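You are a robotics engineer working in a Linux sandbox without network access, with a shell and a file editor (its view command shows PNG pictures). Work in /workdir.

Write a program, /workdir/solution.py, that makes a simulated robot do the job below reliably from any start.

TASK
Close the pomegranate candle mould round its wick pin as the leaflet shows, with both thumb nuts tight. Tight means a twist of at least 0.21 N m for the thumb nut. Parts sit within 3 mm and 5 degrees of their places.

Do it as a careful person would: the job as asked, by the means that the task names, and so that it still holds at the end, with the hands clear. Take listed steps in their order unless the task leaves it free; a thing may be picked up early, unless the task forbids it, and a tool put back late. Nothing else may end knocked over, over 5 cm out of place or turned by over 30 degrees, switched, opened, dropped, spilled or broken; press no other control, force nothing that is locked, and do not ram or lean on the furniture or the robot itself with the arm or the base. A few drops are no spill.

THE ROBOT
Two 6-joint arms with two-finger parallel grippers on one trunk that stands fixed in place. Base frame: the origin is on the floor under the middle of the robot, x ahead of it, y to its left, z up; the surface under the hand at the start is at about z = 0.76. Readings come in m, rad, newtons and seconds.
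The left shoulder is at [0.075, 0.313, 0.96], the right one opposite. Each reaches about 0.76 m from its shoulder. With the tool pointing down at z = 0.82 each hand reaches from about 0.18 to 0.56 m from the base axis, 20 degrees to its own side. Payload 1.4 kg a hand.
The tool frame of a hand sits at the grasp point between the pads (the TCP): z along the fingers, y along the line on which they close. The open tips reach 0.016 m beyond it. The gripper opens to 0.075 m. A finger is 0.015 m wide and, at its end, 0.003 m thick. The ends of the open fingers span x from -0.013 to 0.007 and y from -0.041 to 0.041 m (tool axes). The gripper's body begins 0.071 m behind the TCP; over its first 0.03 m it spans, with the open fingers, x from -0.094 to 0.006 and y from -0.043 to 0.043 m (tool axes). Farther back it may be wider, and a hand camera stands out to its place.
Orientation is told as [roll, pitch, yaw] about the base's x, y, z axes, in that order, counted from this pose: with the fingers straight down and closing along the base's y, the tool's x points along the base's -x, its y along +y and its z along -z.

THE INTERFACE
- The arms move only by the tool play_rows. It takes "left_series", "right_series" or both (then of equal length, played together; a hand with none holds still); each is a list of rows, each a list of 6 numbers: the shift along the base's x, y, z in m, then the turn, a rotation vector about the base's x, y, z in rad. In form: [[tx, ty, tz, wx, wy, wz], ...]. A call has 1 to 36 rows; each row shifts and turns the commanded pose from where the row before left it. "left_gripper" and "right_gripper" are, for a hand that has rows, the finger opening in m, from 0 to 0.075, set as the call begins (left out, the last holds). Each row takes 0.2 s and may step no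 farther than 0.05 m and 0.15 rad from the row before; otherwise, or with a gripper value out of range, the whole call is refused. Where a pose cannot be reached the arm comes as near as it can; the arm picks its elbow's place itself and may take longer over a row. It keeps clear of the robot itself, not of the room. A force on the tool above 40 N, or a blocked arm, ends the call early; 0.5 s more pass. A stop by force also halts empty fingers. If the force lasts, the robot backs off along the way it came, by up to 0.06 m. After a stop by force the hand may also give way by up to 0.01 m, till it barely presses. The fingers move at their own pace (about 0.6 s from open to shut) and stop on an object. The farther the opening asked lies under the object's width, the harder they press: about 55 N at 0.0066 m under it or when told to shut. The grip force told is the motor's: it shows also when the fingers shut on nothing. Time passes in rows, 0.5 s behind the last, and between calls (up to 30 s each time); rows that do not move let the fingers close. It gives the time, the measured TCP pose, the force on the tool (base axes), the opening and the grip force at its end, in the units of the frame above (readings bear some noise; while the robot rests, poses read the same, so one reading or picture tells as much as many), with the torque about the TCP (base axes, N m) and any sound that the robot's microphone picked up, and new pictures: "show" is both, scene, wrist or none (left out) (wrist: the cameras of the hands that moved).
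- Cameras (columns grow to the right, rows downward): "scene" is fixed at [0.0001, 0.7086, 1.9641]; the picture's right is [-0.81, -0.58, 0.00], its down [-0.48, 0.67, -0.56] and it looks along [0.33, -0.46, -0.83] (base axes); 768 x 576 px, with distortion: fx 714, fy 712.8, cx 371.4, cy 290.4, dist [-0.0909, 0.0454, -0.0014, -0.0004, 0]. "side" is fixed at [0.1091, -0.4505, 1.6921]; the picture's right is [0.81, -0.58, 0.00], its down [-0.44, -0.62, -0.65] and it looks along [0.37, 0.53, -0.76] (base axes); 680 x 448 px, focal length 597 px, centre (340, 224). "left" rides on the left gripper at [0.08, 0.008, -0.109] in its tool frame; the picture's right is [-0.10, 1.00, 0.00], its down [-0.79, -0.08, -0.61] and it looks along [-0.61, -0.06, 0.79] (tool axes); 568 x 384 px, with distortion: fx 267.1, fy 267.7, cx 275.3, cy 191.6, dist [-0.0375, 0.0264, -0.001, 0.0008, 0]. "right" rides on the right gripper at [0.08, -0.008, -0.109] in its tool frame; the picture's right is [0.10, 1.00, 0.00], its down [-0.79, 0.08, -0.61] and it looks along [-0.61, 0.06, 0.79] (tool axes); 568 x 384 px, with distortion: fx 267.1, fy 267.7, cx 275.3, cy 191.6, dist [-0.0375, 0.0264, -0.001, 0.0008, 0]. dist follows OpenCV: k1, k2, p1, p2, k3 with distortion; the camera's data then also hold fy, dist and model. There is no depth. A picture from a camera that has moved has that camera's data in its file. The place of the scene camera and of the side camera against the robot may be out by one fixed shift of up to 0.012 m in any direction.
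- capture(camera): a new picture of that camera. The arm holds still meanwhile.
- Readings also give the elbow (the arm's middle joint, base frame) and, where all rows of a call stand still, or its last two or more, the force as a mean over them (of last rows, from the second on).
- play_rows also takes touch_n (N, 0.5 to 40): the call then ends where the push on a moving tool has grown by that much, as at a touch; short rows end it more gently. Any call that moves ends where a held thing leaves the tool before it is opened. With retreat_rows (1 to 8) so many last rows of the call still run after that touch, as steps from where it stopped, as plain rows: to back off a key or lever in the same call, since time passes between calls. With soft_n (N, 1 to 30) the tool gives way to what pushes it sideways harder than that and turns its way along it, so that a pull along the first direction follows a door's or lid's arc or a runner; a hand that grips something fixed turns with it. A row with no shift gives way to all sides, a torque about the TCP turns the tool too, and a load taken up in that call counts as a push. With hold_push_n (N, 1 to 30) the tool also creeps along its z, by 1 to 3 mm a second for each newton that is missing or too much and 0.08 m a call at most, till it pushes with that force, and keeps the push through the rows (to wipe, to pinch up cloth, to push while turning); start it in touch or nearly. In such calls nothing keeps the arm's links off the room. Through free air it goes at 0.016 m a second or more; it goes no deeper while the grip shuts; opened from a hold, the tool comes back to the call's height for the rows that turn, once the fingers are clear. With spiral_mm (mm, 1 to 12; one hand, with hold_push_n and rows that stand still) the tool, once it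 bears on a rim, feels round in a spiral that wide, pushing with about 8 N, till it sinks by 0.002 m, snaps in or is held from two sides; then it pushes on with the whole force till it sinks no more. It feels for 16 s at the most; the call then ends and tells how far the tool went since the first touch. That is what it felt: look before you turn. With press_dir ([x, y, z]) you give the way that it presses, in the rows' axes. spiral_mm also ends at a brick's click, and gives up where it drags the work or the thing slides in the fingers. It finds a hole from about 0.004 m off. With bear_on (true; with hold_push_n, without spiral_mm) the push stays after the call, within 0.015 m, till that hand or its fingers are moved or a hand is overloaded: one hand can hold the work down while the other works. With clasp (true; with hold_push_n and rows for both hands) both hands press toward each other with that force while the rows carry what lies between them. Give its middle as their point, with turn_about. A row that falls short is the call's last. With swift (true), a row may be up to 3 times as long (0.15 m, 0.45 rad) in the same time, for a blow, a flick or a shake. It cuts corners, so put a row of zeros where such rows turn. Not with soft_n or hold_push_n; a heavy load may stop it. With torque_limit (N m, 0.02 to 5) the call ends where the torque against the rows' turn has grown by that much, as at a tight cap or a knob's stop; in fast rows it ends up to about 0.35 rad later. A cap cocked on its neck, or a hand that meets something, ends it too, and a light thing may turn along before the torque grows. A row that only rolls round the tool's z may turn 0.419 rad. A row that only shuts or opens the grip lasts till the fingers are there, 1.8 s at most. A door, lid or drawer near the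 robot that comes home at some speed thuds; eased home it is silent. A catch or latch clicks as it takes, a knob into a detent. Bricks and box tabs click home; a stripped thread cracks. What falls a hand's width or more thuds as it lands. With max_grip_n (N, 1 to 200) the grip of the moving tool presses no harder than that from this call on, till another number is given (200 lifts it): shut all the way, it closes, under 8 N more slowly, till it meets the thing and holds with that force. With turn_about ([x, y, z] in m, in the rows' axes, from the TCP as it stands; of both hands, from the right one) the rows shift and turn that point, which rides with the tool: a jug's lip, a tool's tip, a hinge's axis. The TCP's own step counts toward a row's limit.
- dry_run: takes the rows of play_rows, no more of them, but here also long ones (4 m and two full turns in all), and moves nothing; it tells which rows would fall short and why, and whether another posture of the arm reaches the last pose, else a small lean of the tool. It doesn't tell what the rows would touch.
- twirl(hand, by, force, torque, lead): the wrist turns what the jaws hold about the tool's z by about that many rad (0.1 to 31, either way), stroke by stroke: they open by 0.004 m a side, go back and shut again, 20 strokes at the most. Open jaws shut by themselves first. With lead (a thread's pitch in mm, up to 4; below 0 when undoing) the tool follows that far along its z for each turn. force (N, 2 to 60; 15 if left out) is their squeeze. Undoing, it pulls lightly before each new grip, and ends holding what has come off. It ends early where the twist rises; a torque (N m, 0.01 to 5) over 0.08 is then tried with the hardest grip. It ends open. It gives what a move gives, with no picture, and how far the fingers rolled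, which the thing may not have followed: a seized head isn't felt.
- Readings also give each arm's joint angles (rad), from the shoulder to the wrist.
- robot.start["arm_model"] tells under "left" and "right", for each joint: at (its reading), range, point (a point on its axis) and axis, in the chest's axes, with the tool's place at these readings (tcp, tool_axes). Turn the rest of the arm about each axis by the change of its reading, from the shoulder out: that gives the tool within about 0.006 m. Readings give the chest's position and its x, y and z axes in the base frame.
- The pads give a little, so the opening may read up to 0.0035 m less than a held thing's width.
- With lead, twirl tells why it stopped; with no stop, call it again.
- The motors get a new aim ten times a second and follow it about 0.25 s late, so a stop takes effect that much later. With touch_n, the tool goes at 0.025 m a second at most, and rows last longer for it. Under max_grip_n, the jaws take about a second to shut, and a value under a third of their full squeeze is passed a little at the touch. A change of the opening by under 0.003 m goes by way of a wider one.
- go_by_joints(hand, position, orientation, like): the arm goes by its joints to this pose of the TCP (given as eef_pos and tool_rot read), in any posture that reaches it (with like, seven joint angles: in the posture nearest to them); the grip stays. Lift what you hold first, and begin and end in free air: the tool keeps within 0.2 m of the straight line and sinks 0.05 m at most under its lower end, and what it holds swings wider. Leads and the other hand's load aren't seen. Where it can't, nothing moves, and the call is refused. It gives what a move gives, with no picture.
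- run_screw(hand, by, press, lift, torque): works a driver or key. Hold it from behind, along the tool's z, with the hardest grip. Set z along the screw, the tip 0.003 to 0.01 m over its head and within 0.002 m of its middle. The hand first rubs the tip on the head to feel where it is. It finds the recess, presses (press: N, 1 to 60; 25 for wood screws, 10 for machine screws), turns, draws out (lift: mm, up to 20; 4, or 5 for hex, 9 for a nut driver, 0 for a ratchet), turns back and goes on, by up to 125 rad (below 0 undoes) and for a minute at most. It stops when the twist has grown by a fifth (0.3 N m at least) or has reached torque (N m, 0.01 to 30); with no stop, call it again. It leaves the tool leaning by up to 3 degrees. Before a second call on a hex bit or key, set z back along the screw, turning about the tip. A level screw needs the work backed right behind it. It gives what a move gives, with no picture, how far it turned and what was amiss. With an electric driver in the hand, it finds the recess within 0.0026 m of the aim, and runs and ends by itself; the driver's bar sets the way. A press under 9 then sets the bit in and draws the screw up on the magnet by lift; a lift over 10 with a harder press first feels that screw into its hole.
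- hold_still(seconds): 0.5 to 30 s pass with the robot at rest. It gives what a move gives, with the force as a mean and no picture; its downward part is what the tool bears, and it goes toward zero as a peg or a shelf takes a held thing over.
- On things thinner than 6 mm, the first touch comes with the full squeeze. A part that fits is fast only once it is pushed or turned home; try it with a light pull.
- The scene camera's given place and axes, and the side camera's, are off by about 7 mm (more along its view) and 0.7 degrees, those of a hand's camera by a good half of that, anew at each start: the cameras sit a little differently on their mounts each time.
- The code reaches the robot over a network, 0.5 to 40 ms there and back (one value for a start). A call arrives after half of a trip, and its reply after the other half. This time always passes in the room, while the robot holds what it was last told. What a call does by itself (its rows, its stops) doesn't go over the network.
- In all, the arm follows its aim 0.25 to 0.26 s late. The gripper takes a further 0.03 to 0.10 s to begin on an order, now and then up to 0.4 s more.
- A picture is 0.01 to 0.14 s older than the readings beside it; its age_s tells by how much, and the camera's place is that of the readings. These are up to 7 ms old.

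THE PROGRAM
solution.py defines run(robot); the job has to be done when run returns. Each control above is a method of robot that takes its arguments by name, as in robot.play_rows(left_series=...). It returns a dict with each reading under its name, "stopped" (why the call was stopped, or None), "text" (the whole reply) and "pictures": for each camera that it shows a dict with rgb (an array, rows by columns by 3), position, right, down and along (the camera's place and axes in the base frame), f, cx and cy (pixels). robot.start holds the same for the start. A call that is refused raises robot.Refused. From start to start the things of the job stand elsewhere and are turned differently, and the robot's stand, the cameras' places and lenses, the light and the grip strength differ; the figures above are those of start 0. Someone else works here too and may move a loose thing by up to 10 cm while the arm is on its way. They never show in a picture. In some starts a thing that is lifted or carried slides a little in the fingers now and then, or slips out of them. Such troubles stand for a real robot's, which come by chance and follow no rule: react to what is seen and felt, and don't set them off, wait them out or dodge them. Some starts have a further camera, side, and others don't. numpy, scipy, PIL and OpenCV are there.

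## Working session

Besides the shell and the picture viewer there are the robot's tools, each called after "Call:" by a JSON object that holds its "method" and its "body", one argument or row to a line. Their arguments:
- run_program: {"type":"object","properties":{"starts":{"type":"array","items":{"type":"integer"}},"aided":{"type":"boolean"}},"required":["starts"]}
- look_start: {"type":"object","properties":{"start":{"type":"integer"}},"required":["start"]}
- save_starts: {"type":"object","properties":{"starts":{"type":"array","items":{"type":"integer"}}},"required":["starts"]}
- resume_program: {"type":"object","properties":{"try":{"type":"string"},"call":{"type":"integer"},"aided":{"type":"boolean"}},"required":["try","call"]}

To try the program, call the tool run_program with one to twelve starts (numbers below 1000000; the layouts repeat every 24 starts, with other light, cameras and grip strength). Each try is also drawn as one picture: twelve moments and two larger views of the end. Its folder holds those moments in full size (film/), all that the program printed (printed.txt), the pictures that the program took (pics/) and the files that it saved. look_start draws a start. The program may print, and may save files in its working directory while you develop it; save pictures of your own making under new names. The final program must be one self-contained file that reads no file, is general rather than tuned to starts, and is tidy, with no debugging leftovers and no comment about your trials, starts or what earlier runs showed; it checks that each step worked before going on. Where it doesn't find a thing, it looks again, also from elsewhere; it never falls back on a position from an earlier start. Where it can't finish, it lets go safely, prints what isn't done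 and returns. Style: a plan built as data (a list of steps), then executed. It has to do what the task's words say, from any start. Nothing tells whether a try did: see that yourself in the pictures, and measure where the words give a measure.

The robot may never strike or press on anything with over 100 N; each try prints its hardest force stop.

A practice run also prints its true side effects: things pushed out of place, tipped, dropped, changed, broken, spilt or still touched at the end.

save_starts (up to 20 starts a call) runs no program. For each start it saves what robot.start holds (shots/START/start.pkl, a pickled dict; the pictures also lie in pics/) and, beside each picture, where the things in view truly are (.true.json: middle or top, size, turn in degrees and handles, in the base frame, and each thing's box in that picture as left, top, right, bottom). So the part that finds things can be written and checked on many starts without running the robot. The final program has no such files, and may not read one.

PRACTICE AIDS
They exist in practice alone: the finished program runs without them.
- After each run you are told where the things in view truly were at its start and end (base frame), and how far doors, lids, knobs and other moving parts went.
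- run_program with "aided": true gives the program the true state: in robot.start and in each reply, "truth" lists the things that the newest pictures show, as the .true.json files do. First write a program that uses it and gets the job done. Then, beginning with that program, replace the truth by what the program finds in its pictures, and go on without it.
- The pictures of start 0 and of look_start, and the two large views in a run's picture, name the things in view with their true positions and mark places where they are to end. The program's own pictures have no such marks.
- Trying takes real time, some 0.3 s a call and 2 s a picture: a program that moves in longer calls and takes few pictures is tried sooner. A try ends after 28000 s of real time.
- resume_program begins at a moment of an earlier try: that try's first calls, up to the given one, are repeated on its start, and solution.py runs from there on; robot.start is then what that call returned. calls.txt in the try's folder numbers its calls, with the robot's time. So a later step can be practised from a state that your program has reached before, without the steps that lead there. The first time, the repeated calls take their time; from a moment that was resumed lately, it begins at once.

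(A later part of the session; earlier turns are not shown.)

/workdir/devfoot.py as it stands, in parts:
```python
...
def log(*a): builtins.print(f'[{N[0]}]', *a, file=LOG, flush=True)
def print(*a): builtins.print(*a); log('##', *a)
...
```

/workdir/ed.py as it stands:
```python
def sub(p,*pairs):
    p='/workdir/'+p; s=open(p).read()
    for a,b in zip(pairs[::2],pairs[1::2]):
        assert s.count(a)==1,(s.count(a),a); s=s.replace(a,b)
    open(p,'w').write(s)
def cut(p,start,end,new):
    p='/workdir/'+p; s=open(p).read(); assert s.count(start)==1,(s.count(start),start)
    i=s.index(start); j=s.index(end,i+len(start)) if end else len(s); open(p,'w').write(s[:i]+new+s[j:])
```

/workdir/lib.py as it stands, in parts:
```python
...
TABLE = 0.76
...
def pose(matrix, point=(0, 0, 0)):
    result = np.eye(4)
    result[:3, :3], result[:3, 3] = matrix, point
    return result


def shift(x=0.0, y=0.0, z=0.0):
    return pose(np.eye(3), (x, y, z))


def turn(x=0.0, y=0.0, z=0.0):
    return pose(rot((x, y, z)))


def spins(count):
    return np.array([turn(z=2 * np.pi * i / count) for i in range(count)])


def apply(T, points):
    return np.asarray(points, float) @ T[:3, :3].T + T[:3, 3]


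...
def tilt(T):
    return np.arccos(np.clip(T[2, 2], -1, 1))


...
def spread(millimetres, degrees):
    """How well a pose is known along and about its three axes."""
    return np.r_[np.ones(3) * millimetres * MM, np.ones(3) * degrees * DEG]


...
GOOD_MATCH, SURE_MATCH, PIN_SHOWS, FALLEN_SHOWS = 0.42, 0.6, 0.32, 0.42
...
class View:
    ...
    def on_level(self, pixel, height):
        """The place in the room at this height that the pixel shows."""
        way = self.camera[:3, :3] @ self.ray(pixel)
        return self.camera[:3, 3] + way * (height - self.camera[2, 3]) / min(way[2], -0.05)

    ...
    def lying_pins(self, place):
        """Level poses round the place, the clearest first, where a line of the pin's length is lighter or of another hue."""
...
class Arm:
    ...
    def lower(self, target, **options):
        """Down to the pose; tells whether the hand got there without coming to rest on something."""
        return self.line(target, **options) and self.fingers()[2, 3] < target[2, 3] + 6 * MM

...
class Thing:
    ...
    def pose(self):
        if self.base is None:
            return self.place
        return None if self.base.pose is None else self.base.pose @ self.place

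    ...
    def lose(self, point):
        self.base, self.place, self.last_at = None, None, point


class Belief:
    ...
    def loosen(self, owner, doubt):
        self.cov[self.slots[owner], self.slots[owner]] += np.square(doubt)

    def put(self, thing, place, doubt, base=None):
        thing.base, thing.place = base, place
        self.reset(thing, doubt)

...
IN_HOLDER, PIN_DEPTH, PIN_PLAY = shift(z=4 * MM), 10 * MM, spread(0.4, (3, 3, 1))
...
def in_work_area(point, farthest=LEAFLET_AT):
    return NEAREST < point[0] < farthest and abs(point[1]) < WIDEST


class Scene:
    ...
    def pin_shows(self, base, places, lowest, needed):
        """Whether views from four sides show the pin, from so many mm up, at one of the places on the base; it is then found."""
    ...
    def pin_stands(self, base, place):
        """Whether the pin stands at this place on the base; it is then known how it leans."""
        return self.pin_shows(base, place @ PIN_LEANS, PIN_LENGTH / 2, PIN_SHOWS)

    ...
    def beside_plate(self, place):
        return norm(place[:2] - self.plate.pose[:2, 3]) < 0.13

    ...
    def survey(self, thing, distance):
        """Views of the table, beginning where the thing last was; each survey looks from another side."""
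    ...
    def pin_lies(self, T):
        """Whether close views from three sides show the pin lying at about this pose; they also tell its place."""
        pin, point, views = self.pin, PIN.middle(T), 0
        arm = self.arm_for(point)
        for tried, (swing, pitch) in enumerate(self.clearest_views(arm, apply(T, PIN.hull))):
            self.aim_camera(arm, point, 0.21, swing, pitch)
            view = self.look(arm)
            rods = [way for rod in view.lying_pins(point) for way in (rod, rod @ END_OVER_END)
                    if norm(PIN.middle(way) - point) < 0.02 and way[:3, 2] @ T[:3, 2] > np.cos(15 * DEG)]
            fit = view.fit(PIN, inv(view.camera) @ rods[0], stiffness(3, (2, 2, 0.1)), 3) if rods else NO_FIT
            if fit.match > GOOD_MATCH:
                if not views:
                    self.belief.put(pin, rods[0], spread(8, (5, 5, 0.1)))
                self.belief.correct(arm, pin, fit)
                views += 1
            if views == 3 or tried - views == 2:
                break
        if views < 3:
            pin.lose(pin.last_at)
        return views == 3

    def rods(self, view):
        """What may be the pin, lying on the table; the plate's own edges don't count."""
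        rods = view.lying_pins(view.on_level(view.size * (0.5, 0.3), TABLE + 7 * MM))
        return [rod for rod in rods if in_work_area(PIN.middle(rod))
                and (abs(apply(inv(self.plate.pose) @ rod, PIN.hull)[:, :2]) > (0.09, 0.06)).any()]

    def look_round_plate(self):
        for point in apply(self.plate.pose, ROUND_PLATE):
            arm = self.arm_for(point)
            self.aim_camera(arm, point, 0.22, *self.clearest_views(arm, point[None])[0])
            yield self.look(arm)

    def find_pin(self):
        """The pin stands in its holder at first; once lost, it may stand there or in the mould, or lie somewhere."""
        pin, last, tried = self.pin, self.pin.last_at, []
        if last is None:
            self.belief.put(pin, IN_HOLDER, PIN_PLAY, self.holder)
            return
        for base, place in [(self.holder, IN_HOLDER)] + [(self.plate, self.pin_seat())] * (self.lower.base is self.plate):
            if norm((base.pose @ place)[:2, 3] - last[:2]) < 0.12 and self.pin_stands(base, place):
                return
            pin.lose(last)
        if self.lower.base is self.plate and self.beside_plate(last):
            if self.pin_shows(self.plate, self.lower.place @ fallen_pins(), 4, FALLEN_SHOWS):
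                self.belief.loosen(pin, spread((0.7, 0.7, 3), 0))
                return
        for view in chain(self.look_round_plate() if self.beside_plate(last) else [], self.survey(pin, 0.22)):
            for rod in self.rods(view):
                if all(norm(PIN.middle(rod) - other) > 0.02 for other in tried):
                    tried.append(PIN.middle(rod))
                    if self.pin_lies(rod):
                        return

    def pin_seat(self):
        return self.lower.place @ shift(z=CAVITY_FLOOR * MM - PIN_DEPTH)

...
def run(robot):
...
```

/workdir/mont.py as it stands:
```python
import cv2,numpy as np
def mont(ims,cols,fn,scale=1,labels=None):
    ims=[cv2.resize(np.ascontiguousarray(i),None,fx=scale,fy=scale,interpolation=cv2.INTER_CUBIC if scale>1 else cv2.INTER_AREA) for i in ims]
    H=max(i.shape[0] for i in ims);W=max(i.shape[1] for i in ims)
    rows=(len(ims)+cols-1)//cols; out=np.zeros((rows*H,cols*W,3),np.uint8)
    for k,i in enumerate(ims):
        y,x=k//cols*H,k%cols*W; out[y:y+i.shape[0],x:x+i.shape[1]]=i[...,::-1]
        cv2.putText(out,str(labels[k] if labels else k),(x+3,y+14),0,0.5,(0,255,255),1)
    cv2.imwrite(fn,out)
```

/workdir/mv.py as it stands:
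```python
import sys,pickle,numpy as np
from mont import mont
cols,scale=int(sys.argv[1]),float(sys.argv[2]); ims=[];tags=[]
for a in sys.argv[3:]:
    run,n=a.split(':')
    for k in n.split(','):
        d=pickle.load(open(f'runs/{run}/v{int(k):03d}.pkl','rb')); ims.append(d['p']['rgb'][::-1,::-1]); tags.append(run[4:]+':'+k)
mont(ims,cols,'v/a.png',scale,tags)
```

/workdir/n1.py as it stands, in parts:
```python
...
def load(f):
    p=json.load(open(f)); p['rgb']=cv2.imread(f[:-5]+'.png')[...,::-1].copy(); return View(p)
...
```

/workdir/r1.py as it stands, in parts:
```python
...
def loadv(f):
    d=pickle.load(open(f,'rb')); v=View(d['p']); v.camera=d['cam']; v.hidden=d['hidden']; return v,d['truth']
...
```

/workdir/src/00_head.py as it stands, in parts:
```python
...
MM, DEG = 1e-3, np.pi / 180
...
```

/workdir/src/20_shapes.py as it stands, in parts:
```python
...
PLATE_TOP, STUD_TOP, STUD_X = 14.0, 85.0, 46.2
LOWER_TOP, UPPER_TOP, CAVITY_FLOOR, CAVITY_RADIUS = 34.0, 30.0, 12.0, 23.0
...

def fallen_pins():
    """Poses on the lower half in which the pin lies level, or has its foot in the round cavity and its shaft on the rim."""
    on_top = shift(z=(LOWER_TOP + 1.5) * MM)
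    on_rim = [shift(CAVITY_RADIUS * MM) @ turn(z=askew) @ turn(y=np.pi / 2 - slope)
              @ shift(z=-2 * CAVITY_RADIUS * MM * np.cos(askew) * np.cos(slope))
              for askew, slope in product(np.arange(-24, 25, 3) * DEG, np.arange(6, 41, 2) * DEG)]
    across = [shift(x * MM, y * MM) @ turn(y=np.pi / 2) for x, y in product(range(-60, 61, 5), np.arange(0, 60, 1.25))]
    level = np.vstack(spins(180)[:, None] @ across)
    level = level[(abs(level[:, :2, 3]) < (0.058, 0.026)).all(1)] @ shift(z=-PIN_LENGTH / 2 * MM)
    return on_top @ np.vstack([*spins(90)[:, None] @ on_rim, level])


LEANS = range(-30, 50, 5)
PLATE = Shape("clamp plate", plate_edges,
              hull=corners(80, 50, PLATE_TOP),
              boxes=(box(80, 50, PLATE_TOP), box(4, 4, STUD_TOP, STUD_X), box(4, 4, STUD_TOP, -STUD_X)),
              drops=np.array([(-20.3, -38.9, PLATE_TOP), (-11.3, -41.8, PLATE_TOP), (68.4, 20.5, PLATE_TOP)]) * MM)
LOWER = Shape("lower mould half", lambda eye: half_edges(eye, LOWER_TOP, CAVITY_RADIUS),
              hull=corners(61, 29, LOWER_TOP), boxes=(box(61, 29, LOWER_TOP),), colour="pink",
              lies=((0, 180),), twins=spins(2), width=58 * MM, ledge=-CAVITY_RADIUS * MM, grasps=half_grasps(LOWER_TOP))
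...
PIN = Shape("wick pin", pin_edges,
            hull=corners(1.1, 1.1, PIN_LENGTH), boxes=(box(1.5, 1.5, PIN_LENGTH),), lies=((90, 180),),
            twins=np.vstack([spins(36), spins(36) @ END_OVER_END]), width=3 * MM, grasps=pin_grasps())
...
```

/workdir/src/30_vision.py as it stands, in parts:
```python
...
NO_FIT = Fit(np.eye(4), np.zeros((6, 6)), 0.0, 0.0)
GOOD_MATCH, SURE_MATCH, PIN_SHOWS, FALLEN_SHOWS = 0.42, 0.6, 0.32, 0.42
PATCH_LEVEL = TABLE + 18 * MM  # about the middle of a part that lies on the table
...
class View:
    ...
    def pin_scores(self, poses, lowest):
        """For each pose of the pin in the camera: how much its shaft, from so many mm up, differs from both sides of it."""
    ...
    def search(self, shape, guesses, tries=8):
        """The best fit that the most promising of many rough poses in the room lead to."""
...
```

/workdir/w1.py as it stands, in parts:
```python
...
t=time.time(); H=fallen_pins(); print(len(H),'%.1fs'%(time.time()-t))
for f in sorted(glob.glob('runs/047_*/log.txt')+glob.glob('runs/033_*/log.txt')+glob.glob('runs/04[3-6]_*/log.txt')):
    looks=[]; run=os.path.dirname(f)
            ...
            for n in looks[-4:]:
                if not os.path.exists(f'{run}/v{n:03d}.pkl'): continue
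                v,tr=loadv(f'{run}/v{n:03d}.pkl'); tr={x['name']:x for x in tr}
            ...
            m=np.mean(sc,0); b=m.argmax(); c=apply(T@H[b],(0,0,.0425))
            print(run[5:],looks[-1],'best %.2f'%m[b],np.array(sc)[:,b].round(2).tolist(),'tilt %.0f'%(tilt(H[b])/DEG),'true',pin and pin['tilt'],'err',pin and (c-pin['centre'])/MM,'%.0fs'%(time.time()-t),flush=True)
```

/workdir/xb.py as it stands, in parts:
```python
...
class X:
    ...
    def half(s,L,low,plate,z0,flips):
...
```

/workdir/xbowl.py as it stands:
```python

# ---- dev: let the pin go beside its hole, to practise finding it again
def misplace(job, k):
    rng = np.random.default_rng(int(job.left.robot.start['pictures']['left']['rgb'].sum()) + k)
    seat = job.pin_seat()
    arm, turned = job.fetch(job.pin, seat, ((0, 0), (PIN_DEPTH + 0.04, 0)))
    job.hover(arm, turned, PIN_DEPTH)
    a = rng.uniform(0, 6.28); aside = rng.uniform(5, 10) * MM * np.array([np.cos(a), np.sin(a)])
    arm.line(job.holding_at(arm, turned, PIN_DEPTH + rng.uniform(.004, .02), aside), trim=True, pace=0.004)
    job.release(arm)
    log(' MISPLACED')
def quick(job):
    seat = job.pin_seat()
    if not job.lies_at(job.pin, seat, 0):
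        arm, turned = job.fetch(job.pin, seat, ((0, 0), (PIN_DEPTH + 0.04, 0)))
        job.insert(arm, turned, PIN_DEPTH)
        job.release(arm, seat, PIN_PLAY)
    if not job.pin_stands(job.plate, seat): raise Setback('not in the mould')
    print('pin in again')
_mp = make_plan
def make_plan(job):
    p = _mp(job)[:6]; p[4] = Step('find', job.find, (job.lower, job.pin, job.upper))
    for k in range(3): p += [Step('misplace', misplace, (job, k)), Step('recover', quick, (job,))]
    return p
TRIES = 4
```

```bash
cd /workdir; sed -i 's/< (0.058, 0.026)/< (0.058, 0.024)/' src/20_shapes.py; sed -i 's/FALLEN_SHOWS = 0.42, 0.6, 0.32, 0.42/FALLEN_SHOWS = 0.42, 0.6, 0.32, 0.45/' src/30_vision.py; grep -n FALLEN src/*; sed -i 's/^TRIES = 4/TRIES = 5/' xbowl.py; sh mk.sh xbowl.py
```

```text
src/30_vision.py:7:GOOD_MATCH, SURE_MATCH, PIN_SHOWS, FALLEN_SHOWS = 0.42, 0.6, 0.32, 0.45
src/60_scene.py:338:            if self.pin_shows(self.plate, self.lower.place @ fallen_pins(), 4, FALLEN_SHOWS):
```

Call:
{"method": "run_program", "body": {
  "starts": [408,1,4,6,9,2],
  "aided": true
}}

```text
start 408: the program ran to its end; ended at 926 s after 566 calls; force stops 0; side effects: none; picture: runs/048_start408/film.png
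truly, at the start (base frame, m): mould clamp plate middle [0.455, 0.072, 0.803], turned -72.0 degrees; lower mould half middle [0.559, 0.291, 0.786], turned 146.0 degrees; wick pin middle [0.55, 0.372, 0.816], turned -90.0 degrees; upper mould half middle [0.475, -0.09, 0.784], turned 172.0 degrees; thumb nut middle [0.561, -0.244, 0.778], turned -61.0 degrees; thumb nut middle [0.635, -0.217, 0.778], turned -33.0 degrees; sponge middle [0.225, -0.53, 0.776]; candle snuffer middle [0.258, -0.67, 0.775], turned 174.0 degrees; trivet middle [0.45, -0.61, 0.769], turned -85.0 degrees; craft stick middle [0.47, 0.585, 0.761], turned -92.0 degrees; craft stick middle [0.482, 0.574, 0.761], turned -91.0 degrees; lower mould board middle [0.489, 0.371, 0.775], turned -89.0 degrees; craft stick middle [0.497, 0.591, 0.761], turned -90.0 degrees; craft stick middle [0.512, 0.569, 0.761], turned -88.0 degrees; steel wax pitcher middle [0.613, -0.426, 0.808], turned 60.0 degrees; craft stick middle [0.537, 0.597, 0.761], turned -81.0 degrees
truly, at the end (base frame, m): mould clamp plate middle [0.455, 0.072, 0.803], turned -72.0 degrees; lower mould half middle [0.455, 0.072, 0.791], turned 108.0 degrees; wick pin middle [0.453, 0.072, 0.818], turned -58.0 degrees; upper mould half middle [0.475, -0.09, 0.784], turned 172.0 degrees; thumb nut middle [0.561, -0.244, 0.778], turned -61.0 degrees; thumb nut middle [0.635, -0.217, 0.778], turned -33.0 degrees; sponge middle [0.225, -0.53, 0.776]; lower mould board middle [0.489, 0.372, 0.775], turned -89.0 degrees; trivet middle [0.45, -0.61, 0.769], turned -85.0 degrees; craft stick middle [0.47, 0.585, 0.761], turned -92.0 degrees; candle snuffer middle [0.258, -0.67, 0.775], turned 174.0 degrees; craft stick middle [0.482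, 0.574, 0.761], turned -91.0 degrees; craft stick middle [0.497, 0.591, 0.761], turned -90.0 degrees; craft stick middle [0.512, 0.569, 0.761], turned -88.0 degrees; steel wax pitcher middle [0.613, -0.426, 0.808], turned 60.0 degrees; craft stick middle [0.537, 0.597, 0.761], turned -81.0 degrees
truly, parts that move: left hot plate heat dial turns from 210 (shut) to 0 (open) degrees: 210 at the start, 210 to 210 on the way, 210 at the end
pin in again
pin in again
To recover: the fingers missed the wick pin.
To recover: the fingers missed the wick pin.
pin in again
The mould is closed and both thumb nuts are tight.
05:54:28 calls 566 pics 148 real 895s (moves 652, pics 96)

start 1: the program ran to its end; ended at 1038 s after 669 calls; force stops 0; side effects: none; picture: runs/048_start1/film.png
truly, at the start (base frame, m): mould clamp plate middle [0.447, 0.057, 0.803], turned 179.0 degrees; lower mould half middle [0.437, 0.326, 0.786], turned 20.0 degrees; wick pin middle [0.543, 0.264, 0.816], turned -98.0 degrees; upper mould half middle [0.435, -0.146, 0.784], turned 59.0 degrees; thumb nut middle [0.649, -0.332, 0.769], turned -65.0 degrees; thumb nut middle [0.617, -0.204, 0.778], turned 155.0 degrees; sponge middle [0.225, -0.63, 0.776]; craft stick middle [0.47, 0.485, 0.761], turned -92.0 degrees; craft stick middle [0.483, 0.474, 0.761], turned -92.0 degrees; craft stick middle [0.497, 0.491, 0.761], turned -90.0 degrees; craft stick middle [0.512, 0.469, 0.761], turned -88.0 degrees; craft stick middle [0.537, 0.497, 0.761], turned -81.0 degrees; lower mould board middle [0.483, 0.272, 0.775], turned -98.0 degrees; candle snuffer middle [0.257, -0.77, 0.775], turned 174.0 degrees; trivet middle [0.45, -0.71, 0.769], turned -85.0 degrees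; kitchen scale tare button middle [0.164, 0.775, 0.779], slid to -0.0 (shut 0.0, open 0.002)
truly, at the end (base frame, m): mould clamp plate middle [0.447, 0.057, 0.803], turned 179.0 degrees; lower mould half middle [0.447, 0.057, 0.791], turned -1.0 degrees; wick pin middle [0.449, 0.055, 0.818], turned 112.0 degrees; upper mould half middle [0.435, -0.146, 0.784], turned 59.0 degrees; thumb nut middle [0.649, -0.332, 0.769], turned -65.0 degrees; thumb nut middle [0.617, -0.204, 0.778], turned 155.0 degrees; sponge middle [0.225, -0.63, 0.776]; craft stick middle [0.47, 0.485, 0.761], turned -92.0 degrees; craft stick middle [0.483, 0.474, 0.761], turned -92.0 degrees; craft stick middle [0.497, 0.491, 0.761], turned -90.0 degrees; craft stick middle [0.512, 0.469, 0.761], turned -88.0 degrees; lower mould board middle [0.483, 0.272, 0.775], turned -98.0 degrees; craft stick middle [0.537, 0.497, 0.761], turned -81.0 degrees; upper mould board middle [0.51, -0.24, 0.764], turned -90.0 degrees; craft stick middle [0.582, 0.465, 0.761], turned -66.0 degrees; trivet middle [0.45, -0.71, 0.769], turned -85.0 degrees
truly, parts that move: kitchen scale tare button slides from 0 (shut) to 2 (open) mm: -0 at the start, -0 to -0 on the way, -0 at the end; left hot plate heat dial turns from 210 (shut) to 0 (open) degrees: 210 at the start, 210 to 210 on the way, 210 at the end
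pin in again
pin in again
   put aside wick pin
To recover: the fingers missed the wick pin.
To recover: the wick pin doesn't go into its place.
To recover: the wick pin doesn't go into its place.
   put aside wick pin
pin in again
The mould is closed and both thumb nuts are tight.
05:56:53 calls 669 pics 144 real 1038s (moves 838, pics 91)

start 4: the program ran to its end; ended at 2607 s after 1489 calls; force stops 0; side effects: none; picture: runs/048_start4/film.png
truly, at the start (base frame, m): mould clamp plate middle [0.451, 0.046, 0.803], turned -101.0 degrees; lower mould half middle [0.633, 0.243, 0.786], turned -86.0 degrees; wick pin middle [0.569, 0.276, 0.815], turned -91.0 degrees; upper mould half middle [0.641, -0.263, 0.784], turned -8.0 degrees; thumb nut middle [0.536, -0.359, 0.769], turned 51.0 degrees; thumb nut middle [0.517, -0.13, 0.778], turned -111.0 degrees; sponge middle [0.225, -0.63, 0.776]; craft stick middle [0.47, 0.485, 0.761], turned -92.0 degrees; craft stick middle [0.483, 0.474, 0.761], turned -92.0 degrees; craft stick middle [0.497, 0.491, 0.761], turned -90.0 degrees; craft stick middle [0.512, 0.469, 0.761], turned -88.0 degrees; craft stick middle [0.537, 0.497, 0.761], turned -81.0 degrees; candle snuffer middle [0.257, -0.77, 0.775], turned 174.0 degrees; trivet middle [0.45, -0.71, 0.769], turned -85.0 degrees; lower mould board middle [0.508, 0.276, 0.775], turned -91.0 degrees; craft stick middle [0.582, 0.465, 0.761], turned -66.0 degrees
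truly, at the end (base frame, m): mould clamp plate middle [0.451, 0.046, 0.803], turned -101.0 degrees; lower mould half middle [0.45, 0.046, 0.791], turned -101.0 degrees; wick pin middle [0.507, 0.026, 0.786], turned 46.0 degrees; upper mould half middle [0.641, -0.263, 0.784], turned -8.0 degrees; thumb nut middle [0.536, -0.359, 0.769], turned 51.0 degrees; thumb nut middle [0.517, -0.13, 0.778], turned -111.0 degrees; sponge middle [0.225, -0.63, 0.776]; craft stick middle [0.47, 0.485, 0.761], turned -92.0 degrees; craft stick middle [0.483, 0.474, 0.761], turned -92.0 degrees; craft stick middle [0.497, 0.491, 0.761], turned -90.0 degrees; craft stick middle [0.512, 0.469, 0.761], turned -88.0 degrees; lower mould board middle [0.508, 0.276, 0.775], turned -91.0 degrees; craft stick middle [0.537, 0.497, 0.761], turned -81.0 degrees; upper mould board middle [0.516, -0.223, 0.764], turned -90.0 degrees; craft stick middle [0.582, 0.465, 0.761], turned -66.0 degrees; steel wax pitcher middle [0.613, -0.526, 0.808], turned 60.0 degrees
truly, parts that move: left hot plate heat dial turns from 210 (shut) to 0 (open) degrees: 210 at the start, 210 to 210 on the way, 210 at the end; kitchen scale tare button slides from 0 (shut) to 2 (open) mm: -0 at the start, -0 to -0 on the way, -0 at the end; right hot plate heat dial turns from 210 (shut) to 0 (open) degrees: 210 at the start, 210 to 210 on the way, 210 at the end
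   put aside lower mould half
To recover: the wick pin doesn't go into its place.
To recover: the wick pin doesn't go into its place.
   put aside wick pin
pin in again
   put aside wick pin
pin in again
To recover: the wick pin is nowhere to be seen.
To recover: the wick pin is nowhere to be seen.
To recover: the wick pin is nowhere to be seen.
To recover: the wick pin is nowhere to be seen.
To recover: the wick pin is nowhere to be seen.
Not done: recover.
06:19:43 calls 1489 pics 395 real 2380s (moves 1774, pics 257)

start 6: the program ran to its end; ended at 1661 s after 919 calls; force stops 0; side effects: none; picture: runs/048_start6/film.png
truly, at the start (base frame, m): mould clamp plate middle [0.442, 0.024, 0.803], turned -90.0 degrees; lower mould half middle [0.494, 0.176, 0.786], turned 23.0 degrees; wick pin middle [0.528, 0.28, 0.816], turned -83.0 degrees; upper mould half middle [0.469, -0.321, 0.784], turned 14.0 degrees; thumb nut middle [0.635, -0.172, 0.778], turned -7.0 degrees; thumb nut middle [0.694, -0.266, 0.769], turned -121.0 degrees; sponge middle [0.225, -0.63, 0.776]; craft stick middle [0.47, 0.485, 0.761], turned -92.0 degrees; craft stick middle [0.483, 0.474, 0.761], turned -92.0 degrees; craft stick middle [0.497, 0.491, 0.761], turned -90.0 degrees; craft stick middle [0.512, 0.469, 0.761], turned -88.0 degrees; trivet middle [0.45, -0.71, 0.769], turned -85.0 degrees; craft stick middle [0.537, 0.497, 0.761], turned -81.0 degrees; candle snuffer middle [0.257, -0.77, 0.775], turned 174.0 degrees; lower mould board middle [0.468, 0.271, 0.775], turned -83.0 degrees; upper mould board middle [0.525, -0.25, 0.764], turned -77.0 degrees
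truly, at the end (base frame, m): mould clamp plate middle [0.442, 0.024, 0.803], turned -90.0 degrees; lower mould half middle [0.442, 0.023, 0.791], turned -90.0 degrees; wick pin middle [0.495, 0.01, 0.789], turned -69.0 degrees; upper mould half middle [0.469, -0.321, 0.784], turned 14.0 degrees; thumb nut middle [0.635, -0.172, 0.778], turned -7.0 degrees; thumb nut middle [0.694, -0.266, 0.769], turned -121.0 degrees; craft stick middle [0.47, 0.485, 0.761], turned -92.0 degrees; sponge middle [0.225, -0.63, 0.776]; craft stick middle [0.483, 0.474, 0.761], turned -92.0 degrees; craft stick middle [0.497, 0.491, 0.761], turned -90.0 degrees; lower mould board middle [0.468, 0.271, 0.775], turned -83.0 degrees; craft stick middle [0.512, 0.469, 0.761], turned -88.0 degrees; craft stick middle [0.537, 0.497, 0.761], turned -81.0 degrees; craft stick middle [0.582, 0.465, 0.761], turned -66.0 degrees; upper mould board middle [0.525, -0.25, 0.764], turned -77.0 degrees; trivet middle [0.45, -0.71, 0.769], turned -85.0 degrees
truly, parts that move: kitchen scale tare button slides from 0 (shut) to 2 (open) mm: -0 at the start, -0 to -0 on the way, -0 at the end; left hot plate heat dial turns from 210 (shut) to 0 (open) degrees: 210 at the start, 210 to 210 on the way, 210 at the end; right hot plate heat dial turns from 210 (shut) to 0 (open) degrees: 210 at the start, 210 to 210 on the way, 210 at the end
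   draw near wick pin [407.5 -41.9 766.6]
To recover: no grasp brings the wick pin to its place.
To recover: the wick pin is nowhere to be seen.
To recover: the wick pin is nowhere to be seen.
To recover: the wick pin is nowhere to be seen.
To recover: the wick pin is nowhere to be seen.
Not done: recover; misplace; recover; misplace; recover.
06:06:01 calls 919 pics 283 real 1554s (moves 1073, pics 194)

start 9: the program ran to its end; ended at 921 s after 535 calls; force stops 0; side effects: none; picture: runs/048_start9/film.png
truly, at the start (base frame, m): mould clamp plate middle [0.456, 0.043, 0.803], turned -83.0 degrees; lower mould half middle [0.372, 0.234, 0.786], turned -113.0 degrees; wick pin middle [0.549, 0.307, 0.816], turned -93.0 degrees; upper mould half middle [0.471, -0.131, 0.784], turned -42.0 degrees; thumb nut middle [0.584, -0.315, 0.769], turned 91.0 degrees; thumb nut middle [0.582, -0.149, 0.778], turned 179.0 degrees; sponge middle [0.225, -0.58, 0.776]; lower mould board middle [0.488, 0.31, 0.775], turned -93.0 degrees; candle snuffer middle [0.257, -0.72, 0.775], turned 174.0 degrees; trivet middle [0.45, -0.66, 0.769], turned -85.0 degrees; steel wax pitcher middle [0.613, -0.476, 0.808], turned 60.0 degrees
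truly, at the end (base frame, m): mould clamp plate middle [0.456, 0.044, 0.803], turned -83.0 degrees; lower mould half middle [0.457, 0.044, 0.791], turned 97.0 degrees; wick pin middle [0.515, 0.025, 0.788], turned -62.0 degrees; upper mould half middle [0.471, -0.131, 0.784], turned -42.0 degrees; thumb nut middle [0.584, -0.315, 0.769], turned 91.0 degrees; thumb nut middle [0.582, -0.149, 0.778], turned 179.0 degrees; sponge middle [0.225, -0.58, 0.776]; craft stick middle [0.47, 0.535, 0.761], turned -92.0 degrees; craft stick middle [0.483, 0.524, 0.761], turned -92.0 degrees; lower mould board middle [0.488, 0.31, 0.775], turned -93.0 degrees; craft stick middle [0.497, 0.541, 0.761], turned -90.0 degrees; craft stick middle [0.512, 0.519, 0.761], turned -88.0 degrees; craft stick middle [0.537, 0.547, 0.761], turned -81.0 degrees; trivet middle [0.45, -0.66, 0.769], turned -85.0 degrees; candle snuffer middle [0.257, -0.72, 0.775], turned 174.0 degrees; craft stick middle [0.582, 0.515, 0.761], turned -66.0 degrees
truly, parts that move: left hot plate heat dial turns from 210 (shut) to 0 (open) degrees: 210 at the start, 210 to 210 on the way, 210 at the end; right hot plate heat dial turns from 210 (shut) to 0 (open) degrees: 210 at the start, 210 to 210 on the way, 210 at the end
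   draw near wick pin [434.5 -36.4 768.1]
To recover: no grasp brings the wick pin to its place.
To recover: the fingers missed the wick pin.
To recover: the wick pin is nowhere to be seen.
   draw near wick pin [433.6 -36.2 768.2]
To recover: no grasp brings the wick pin to its place.
   draw near wick pin [430.6 -36.2 771.8]
To recover: no grasp brings the wick pin to its place.
Not done: recover; misplace; recover; misplace; recover.
05:54:05 calls 535 pics 162 real 874s (moves 591, pics 106)

start 2: the program ran to its end; ended at 1435 s after 912 calls; force stops 1, the hardest at 40 N; side effects: none; picture: runs/048_start2/film.png
truly, at the start (base frame, m): mould clamp plate middle [0.474, 0.041, 0.803], turned -82.0 degrees; lower mould half middle [0.381, 0.225, 0.786], turned 105.0 degrees; wick pin middle [0.533, 0.277, 0.816], turned -92.0 degrees; upper mould half middle [0.422, -0.22, 0.784], turned -155.0 degrees; thumb nut middle [0.644, -0.329, 0.778], turned -91.0 degrees; thumb nut middle [0.546, -0.103, 0.769], turned -114.0 degrees; lower mould board middle [0.472, 0.278, 0.775], turned -92.0 degrees; upper mould board middle [0.534, -0.267, 0.764], turned -91.0 degrees
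truly, at the end (base frame, m): mould clamp plate middle [0.474, 0.041, 0.803], turned -82.0 degrees; lower mould half middle [0.473, 0.041, 0.791], turned 98.0 degrees; wick pin middle [0.473, 0.039, 0.818], turned 168.0 degrees; upper mould half middle [0.422, -0.22, 0.784], turned -155.0 degrees; thumb nut middle [0.644, -0.329, 0.778], turned -91.0 degrees; thumb nut middle [0.546, -0.103, 0.769], turned -114.0 degrees; craft stick middle [0.47, 0.485, 0.761], turned -92.0 degrees; sponge middle [0.225, -0.63, 0.776]; craft stick middle [0.483, 0.474, 0.761], turned -92.0 degrees; craft stick middle [0.497, 0.491, 0.761], turned -90.0 degrees; craft stick middle [0.512, 0.469, 0.761], turned -88.0 degrees; lower mould board middle [0.472, 0.278, 0.775], turned -92.0 degrees; craft stick middle [0.537, 0.497, 0.761], turned -81.0 degrees; upper mould board middle [0.534, -0.267, 0.764], turned -91.0 degrees; craft stick middle [0.582, 0.465, 0.761], turned -66.0 degrees; steel wax pitcher middle [0.613, -0.526, 0.808], turned 60.0 degrees
truly, parts that move: kitchen scale tare button slides from 0 (shut) to 2 (open) mm: -0 at the start, -0 to -0 on the way, -0 at the end; left hot plate heat dial turns from 210 (shut) to 0 (open) degrees: 210 at the start, 210 to 210 on the way, 210 at the end
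To recover: the fingers missed the wick pin.
pin in again
   put aside wick pin
To recover: the fingers missed the wick pin.
pin in again
To recover: the wick pin isn't where it was.
   put aside wick pin
To recover: the wick pin doesn't go into its place.
To recover: the wick pin doesn't go into its place.
   put aside wick pin
pin in again
The mould is closed and both thumb nuts are tight.
06:05:09 calls 912 pics 210 real 1534s (moves 1238, pics 138)
```

```bash
cd /workdir; for s in 4 6 9; do grep -n "toppled" runs/048_start$s/log.txt | tail -2 | cut -c1-150; done; python3 - <<'E'
import pickle,glob
for s in (4,6,9):
    f=sorted(glob.glob(f'runs/048_start{s}/v*.pkl'),key=lambda f:int(f.split('/v')[-1][:-4]))
    for g in f[::-1]:
        t=[x for x in pickle.load(open(g,'rb'))['truth'] if x['name'] in('wick pin','lower mould half')]
        if len(t)==2: print(g,t); break
E
a=""; for s in 4 6 9; do n=$(grep "toppled" runs/048_start$s/log.txt | tail -1 | tr -d '[]' | cut -d' ' -f1); a="$a 048_start$s:$((n-9)),$((n-6)),$((n-3)),$n"; done; echo $a; python3 mv.py 4 0.68 $a
```

```text
951:[1196]  toppled False   [ 57. -20.] scores 0.31 0.40 0.21 0.18
1033:[1365]  toppled False   [ 57. -20.] scores 0.21 0.19 0.16 0.42
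387:[605]  toppled False   [ 53. -13.] scores 0.20 0.18 0.26 0.24
467:[768]  toppled False   [ 53. -13.] scores 0.20 0.18 0.23 0.32
339:[465]  toppled False   [ 58. -19.] scores 0.16 0.24 0.23 0.25
382:[516]  toppled False   [ 58. -19.] scores 0.07 0.06 0.05 0.78
runs/048_start4/v1488.pkl [{'name': 'lower mould half', 'centre': [0.45, 0.046, 0.791], 'size': [0.122, 0.058, 0.034], 'yaw': -101.0, 'tilt': 0, 'foot_top_z': [0.774, 0.808]}, {'name': 'wick pin', 'centre': [0.507, 0.026, 0.786], 'size': [0.003, 0.003, 0.085], 'yaw': 46.0, 'tilt': 53, 'foot_top_z': [0.759, 0.814]}]
runs/048_start6/v918.pkl [{'name': 'lower mould half', 'centre': [0.442, 0.023, 0.791], 'size': [0.122, 0.058, 0.034], 'yaw': -90.0, 'tilt': 0, 'foot_top_z': [0.774, 0.808]}, {'name': 'wick pin', 'centre': [0.495, 0.01, 0.789], 'size': [0.003, 0.003, 0.085], 'yaw': -69.0, 'tilt': 131, 'foot_top_z': [0.759, 0.818]}]
runs/048_start9/v534.pkl [{'name': 'lower mould half', 'centre': [0.457, 0.044, 0.791], 'size': [0.122, 0.058, 0.034], 'yaw': 97.0, 'tilt': 0, 'foot_top_z': [0.774, 0.808]}, {'name': 'wick pin', 'centre': [0.515, 0.025, 0.788], 'size': [0.003, 0.003, 0.085], 'yaw': -62.0, 'tilt': 130, 'foot_top_z': [0.759, 0.816]}]
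048_start4:1356,1359,1362,1365 048_start6:759,762,765,768 048_start9:507,510,513,516
```

View /workdir/v/a.png

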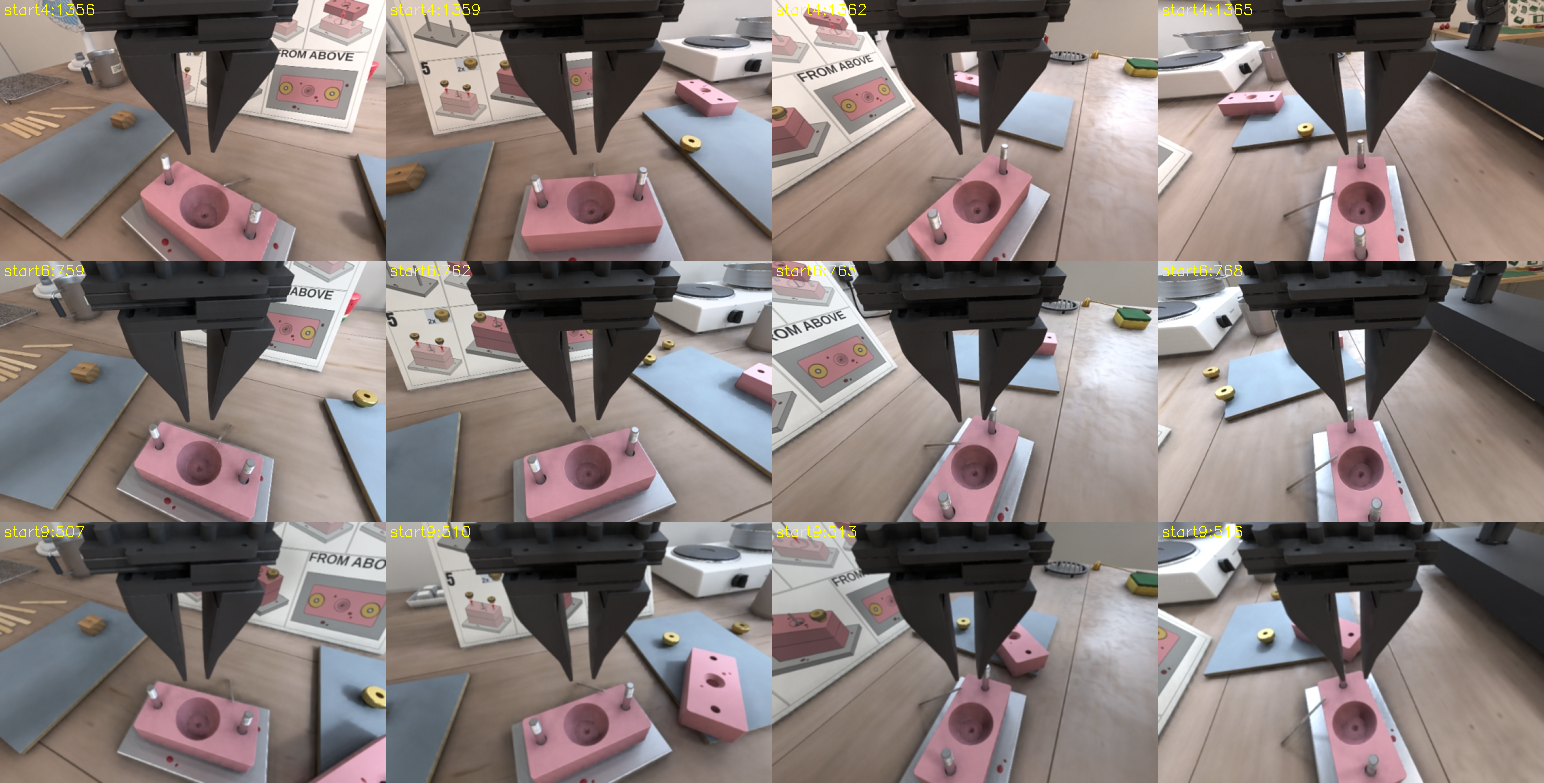

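```bash
cd /workdir; cat > w2.py <<'E'
import sys,glob,re,time,os
from r1 import *
def leaning():
    rise=(PLATE_TOP+LOWER_TOP)*MM
    on_edge=[turn(z=askew)@turn(y=slope-np.pi/2)@shift(z=-rise/np.sin(slope)) for askew,slope in product(np.arange(30,151,3)*DEG,np.arange(35,50,2)*DEG)]
    edges=np.vstack(spins(2)[:,None]@[shift(x*MM,29*MM,(LOWER_TOP+2)*MM) for x in np.arange(-56,57,1.5)])
    return np.vstack(edges[:,None]@on_edge)
H=leaning(); print(len(H),H[0][:3,3],H[len(H)//4+150][:3,3])
for f in sorted(glob.glob('runs/048_*/log.txt')+glob.glob('runs/047_*/log.txt')):
    looks=[]; run=os.path.dirname(f); last=None
    for l in open(f):
        if ' look ' in l: looks.append(int(l[1:l.index(']')]))
        if (' toppled False' in l):
            key=l.split('scores')[0].split('False')[1]
            if key==last: continue
            last=key
            sc=[]; t=time.time()
            for n in looks[-4:]:
                v,tr=loadv(f'{run}/v{n:03d}.pkl'); tr={x['name']:x for x in tr}
                if 'lower mould half' not in tr: continue
                lo=tr['lower mould half']; T=shift(*np.array(lo['centre'])-(0,0,.017))@turn(z=lo['yaw']*DEG)
                ft=v.search(LOWER,[T]); 
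                if ft.match<.5: continue
                P=ft.pose@H; sc.append(np.concatenate([v.pin_scores(s_,4) for s_ in np.array_split(P,20)])); pin=tr.get('wick pin')
            if len(sc)<3: continue
            m=np.mean(sc,0); b=m.argmax(); c=apply(T@H[b],(0,0,.0425))
            print(run[5:],looks[-1],'best %.2f'%m[b],' '.join('%.2f'%x for x in np.array(sc)[:,b]),'tilt %.0f'%(tilt(H[b])/DEG),'true',pin and pin['tilt'],'err',pin and (c-pin['centre'])/MM,'%.0fs'%(time.time()-t),flush=True)
E
timeout 500 python3 w2.py
```

```text
49856 [ 0.   0.1 -0. ] [ 0.   0.1 -0. ]
047_start3 157 best 0.37 0.52 0.64 0.17 0.15 tilt 55 true 90 err [-17.4   3.7  25.4] 3s
047_start4 197 best 0.46 0.28 0.42 0.86 0.27 tilt 47 true 102 err [-18.8  19.   21. ] 3s
047_start408 167 best 0.30 0.42 0.67 0.10 0.00 tilt 43 true 80 err [-38.4   4.3  24.1] 2s
047_start408 304 best 0.45 0.68 0.46 0.53 0.12 tilt 51 true 90 err [-21.5 -10.1  27.7] 3s
047_start6 377 best 0.50 0.71 0.53 0.57 0.19 tilt 55 true 90 err [-20.2  -7.7  25.4] 3s
047_start9 175 best 0.39 0.10 0.15 0.56 0.73 tilt 49 true 103 err [-23.1   5.3  19.9] 3s
048_start2 177 best 0.32 0.85 0.25 0.11 0.09 tilt 41 true 90 err [-27.5 -13.4  33.1] 2s
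048_start2 239 best 0.31 0.80 0.24 0.15 0.07 tilt 43 true 90 err [-32.2  -6.6  32.1] 3s
048_start2 526 best 0.45 0.29 0.38 0.75 0.37 tilt 53 true 101 err [-24.1  17.5  18.6] 2s
048_start4 536 best 0.47 0.79 0.82 0.19 0.08 tilt 55 true 80 err [-15.1   1.3  17.4] 2s
048_start4 701 best 0.52 0.43 0.34 0.54 0.75 tilt 53 true 53 err [-1.   0.4  1.6] 2s
048_start408 158 best 0.35 0.59 0.52 0.19 0.09 tilt 55 true 90 err [-27.    7.6  25.4] 2s
048_start408 375 best 0.27 0.45 0.37 0.13 0.12 tilt 43 true 90 err [123.5   7.3  32.1] 2s
048_start408 430 best 0.28 0.05 0.21 0.84 0.02 tilt 41 true 90 err [124.5  -0.9  33.1] 2s
048_start6 154 best 0.50 0.36 0.33 0.63 0.68 tilt 49 true 131 err [-0.9  0.3  0.9] 3s
048_start9 176 best 0.48 0.28 0.58 0.54 0.51 tilt 51 true 130 err [-0.8  1.8  0.7] 3s
```

```bash
cd /workdir; cat > ed16.py <<'E'
from ed import *
sub('src/20_shapes.py', 'def fallen_pins():', 'def pins_on_half():',
'''    return on_top @ np.vstack([*spins(90)[:, None] @ on_rim, level])
''', '''    return on_top @ np.vstack([*spins(90)[:, None] @ on_rim, level])


def pins_against_half():
    """Poses, also in the lower half's frame, in which the pin stands on the table and leans on one of the half's long edges."""
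    on_edge = [turn(z=askew) @ turn(y=slope - np.pi / 2) @ shift(z=-(PLATE_TOP + LOWER_TOP) * MM / np.sin(slope))
               for askew, slope in product(np.arange(30, 151, 3) * DEG, np.arange(35, 50, 2) * DEG)]
    edges = np.vstack(spins(2)[:, None] @ [shift(x * MM, 29 * MM, (LOWER_TOP + 2) * MM) for x in np.arange(-56, 57, 1.5)])
    return np.vstack(edges[:, None] @ on_edge)
''')
sub('src/60_scene.py', '''        if views < 3:
            pin.lose(pin.last_at)
        return views == 3
''', '''        if views < 3 or not self.off_plate(pin.pose):
            pin.lose(pin.last_at)
        return pin.place is not None
''')
cut('src/60_scene.py', '    def rods(self, view):', '    def look_round_plate(self):', '''    def off_plate(self, rod):
        """Whether a rod at this pose can't be one of the plate's own edges."""
        return (abs(apply(inv(self.plate.pose) @ rod, PIN.hull)[:, :2]) > (0.092, 0.062)).any()

    def pin_on_table(self, views):
        """Whether any rod that these views show on the table proves to be the pin."""
        tried = []
        for view in views:
            for rod in view.lying_pins(view.on_level(view.size * (0.5, 0.3), TABLE + 7 * MM)):
                middle = PIN.middle(rod)
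                if in_work_area(middle) and self.off_plate(rod) and all(norm(middle - other) > 0.02 for other in tried):
                    tried.append(middle)
                    if self.pin_lies(rod):
                        return True
        return False

    def pin_by_half(self, places):
        """Whether the pin has fallen to one of these places by the lower half."""
        found = self.lower.base is self.plate and self.pin_shows(self.plate, self.lower.place @ places, 4, FALLEN_SHOWS)
        if found:
            self.belief.loosen(self.pin, spread((0.7, 0.7, 3), 0))
        return found

''')
cut('src/60_scene.py', '    def find_pin(self):', '    def pin_seat(self):', '''    def find_pin(self):
        """The pin stands in its holder at first; once lost, it may stand there or in the mould, or lie somewhere."""
        pin, last = self.pin, self.pin.last_at
        if last is None:
            self.belief.put(pin, IN_HOLDER, PIN_PLAY, self.holder)
            return
        for base, place in [(self.holder, IN_HOLDER)] + [(self.plate, self.pin_seat())] * (self.lower.base is self.plate):
            if norm((base.pose @ place)[:2, 3] - last[:2]) < 0.12 and self.pin_stands(base, place):
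                return
            pin.lose(last)
        if self.beside_plate(last) and (self.pin_by_half(pins_on_half()) or self.pin_on_table(self.look_round_plate())
                                        or self.pin_by_half(pins_against_half())):
            return
        pin.lose(last)
        self.pin_on_table(self.survey(pin, 0.22))

''')
E
PYTHONPATH=. python3 ed16.py; sh build.sh; awk 'length>130' lib.py; python3 -m pyflakes lib.py 2>&1 | head; python3 -c "
from lib import *
print(pins_on_half().shape,pins_against_half().shape)"; grep -n "grasp\|##\|lies True\|toppled True" runs/048_start1/log.txt runs/048_start2/log.txt runs/048_start408/log.txt | cut -c10-170 | tail -70
```

```text
python3.13: No module named pyflakes
(108950, 4, 4) (49856, 4, 4)
start1/log.txt:332:[332] ##    put aside wick pin
start1/log.txt:354:[362]  lies True [324.3 -49.  767. ] err[ 6.8 -0.5  8. ] tilt 88.9/90
start1/log.txt:355:[362]  grasp wick pin left lean95 [-15.6   0.   68.6] (0, 0.02) 0.9s
start1/log.txt:367:[376] ## To recover: the fingers missed the wick pin.
start1/log.txt:375:[390]  lies True [326.7 -46.5 767. ] err[10.1  1.3 -0.5] tilt 97.6/90
start1/log.txt:376:[390]  grasp wick pin left lean115 [-16.6  -0.    7.3] (0, 0.02) 1.0s
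start1/log.txt:503:[497] ## To recover: the wick pin doesn't go into its place.
start1/log.txt:616:[587] ## To recover: the wick pin doesn't go into its place.
start1/log.txt:617:[588] ##    put aside wick pin
start1/log.txt:636:[615]  lies True [271.6 -56.9 767. ] err[9.  2.7 4.1] tilt 90.6/90
start1/log.txt:637:[615]  grasp wick pin right lean115 [-16.6  -0.    7.3] (0, 0.02) 0.5s
start1/log.txt:687:[668] ## pin in again
start1/log.txt:689:[669] ## The mould is closed and both thumb nuts are tight.
start1/log.txt:690:[669] ## 05:56:53 calls 669 pics 144 real 1038s (moves 838, pics 91)
start2/log.txt:71:[84]  grasp lower mould half left lean20 [ 0.  0. 30.] (0, 0.07500000000000001) 2.1s
start2/log.txt:107:[124]  grasp wick pin left lean15 [ 0.  0. 55.] (0, 0.02) 2.0s
start2/log.txt:170:[198]  lies True [542.   63.6 767. ] err[ 4.6 -6.9  2. ] tilt 90.4/90
start2/log.txt:171:[198]  grasp wick pin left lean55 [-16.3  -0.   26.4] (0, 0.02) 1.7s
start2/log.txt:184:[213] ## To recover: the fingers missed the wick pin.
start2/log.txt:218:[251]  lies True [549.9  59.8 767. ] err[ 1.1 -1.9  2.7] tilt 90.2/90
start2/log.txt:219:[251]  grasp wick pin left lean65 [-16.3  -2.9  77.7] (0, 0.012) 0.6s
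start2/log.txt:261:[297] ## pin in again
start2/log.txt:263:[297]  grasp wick pin left lean15 [ 0.  0. 55.] (0, 0.02) 2.3s
start2/log.txt:314:[349]  toppled True [ 40.2 -40.8] err[-1.1  1.4  1.2] tilt 89.6/90 [ 26. -23.] scores 0.78 0.71 0.61 0.69
start2/log.txt:315:[349]  grasp wick pin left lean120 [-16.2   2.9  60.5] (0, 0.02) 1.2s
start2/log.txt:333:[366] ##    put aside wick pin
start2/log.txt:350:[392]  lies True [265.8 -57.5 767. ] err[-0.9  2.7  8.7] tilt 88.5/90
start2/log.txt:351:[392]  grasp wick pin left lean45 [-15.6   0.   85.6] (0, 0.02) 0.6s
start2/log.txt:363:[406] ## To recover: the fingers missed the wick pin.
start2/log.txt:371:[421]  lies True [265.7 -58.8 767. ] err[-0.7  2.4  6.9] tilt 88.2/90
start2/log.txt:372:[421]  grasp wick pin left lean60 [-16.5   0.   79.5] (0, 0.02) 0.7s
start2/log.txt:422:[474] ## pin in again
start2/log.txt:424:[474]  grasp wick pin left lean15 [ 0.  0. 55.] (0, 0.02) 2.1s
start2/log.txt:484:[541]  lies True [548.3  49.7 767. ] err[ 1.7 -0.   1.1] tilt 83.3/101
start2/log.txt:485:[541]  grasp wick pin left lean55 [-14.1  -8.2  81.4] (0, 0.02) 0.9s
start2/log.txt:494:[550] ## To recover: the wick pin isn't where it was.
start2/log.txt:529:[591]  lies True [547.7  50.9 767. ] err[ 1.2 -0.   2.4] tilt 81.9/101
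start2/log.txt:530:[591]  grasp wick pin left lean55 [ -8.2 -14.1  81.4] (0, 0.02) 1.0s
start2/log.txt:545:[608] ##    put aside wick pin
start2/log.txt:564:[635]  lies True [275.5 -52.1 767. ] err[ 0.4 -3.2  5.8] tilt 87.9/90
start2/log.txt:565:[635]  grasp wick pin left lean60 [-16.5   0.   79.5] (0, 0.02) 0.8s
start2/log.txt:692:[741] ## To recover: the wick pin doesn't go into its place.
start2/log.txt:805:[831] ## To recover: the wick pin doesn't go into its place.
start2/log.txt:806:[832] ##    put aside wick pin
start2/log.txt:825:[859]  lies True [266.7 -63.6 767. ] err[-0.4 -3.1  4.6] tilt 88.9/90
start2/log.txt:826:[859]  grasp wick pin left lean60 [-16.5   0.   79.5] (0, 0.02) 0.4s
start2/log.txt:876:[911] ## pin in again
start2/log.txt:878:[912] ## The mould is closed and both thumb nuts are tight.
start2/log.txt:879:[912] ## 06:05:09 calls 912 pics 210 real 1534s (moves 1238, pics 138)
start408/log.txt:72:[65]  grasp lower mould half left lean20 [ 0.  0. 30.] (0, 0.07500000000000001) 1.6s
start408/log.txt:107:[105]  grasp wick pin left lean15 [ 0.  0. 55.] (0, 0.02) 1.6s
start408/log.txt:166:[170]  lies True [525.2 107.5 767. ] err[ 2.4 -1.9  3.1] tilt 90.2/90
start408/log.txt:167:[170]  grasp wick pin left lean60 [-16.5   0.   79.5] (0, 0.02) 0.7s
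start408/log.txt:211:[218] ## pin in again
start408/log.txt:213:[218]  grasp wick pin left lean5 [ 0.  0. 55.] (0, 0.02) 2.9s
start408/log.txt:264:[270]  toppled True [ 4.5 57.1] err[ 4.  -8.3  0.1] tilt 90.1/90 [ 3. 45.] scores 0.57 0.61 0.55 0.57
start408/log.txt:265:[270]  grasp wick pin left lean60 [-16.5   0.   79.5] (0, 0.02) 0.3s
start408/log.txt:319:[323] ## pin in again
start408/log.txt:321:[323]  grasp wick pin left lean5 [ 0.  0. 55.] (0, 0.02) 2.2s
start408/log.txt:381:[390]  lies True [387.4  29.6 767. ] err[ 4.7 -3.8  3.5] tilt 91.1/90
start408/log.txt:382:[390]  grasp wick pin right lean120 [-16.5   0.    5.5] (0, 0.02) 0.7s
start408/log.txt:394:[404] ## To recover: the fingers missed the wick pin.
start408/log.txt:437:[464]  lies True [389.2  31.  767. ] err[ 4.  -6.6 -0.4] tilt 98.2/90
start408/log.txt:438:[464]  grasp wick pin left lean115 [-15.6   5.7   7.3] (0, 0.02) 0.8s
start408/log.txt:450:[477] ## To recover: the fingers missed the wick pin.
start408/log.txt:485:[518]  lies True [390.1  29.7 767. ] err[ 3.5 -6.1  3.5] tilt 90.7/90
start408/log.txt:486:[518]  grasp wick pin left lean65 [-16.6   0.   77.7] (0, 0.012) 0.7s
start408/log.txt:528:[565] ## pin in again
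start408/log.txt:530:[566] ## The mould is closed and both thumb nuts are tight.
start408/log.txt:531:[566] ## 05:54:28 calls 566 pics 148 real 895s (moves 652, pics 96)
```

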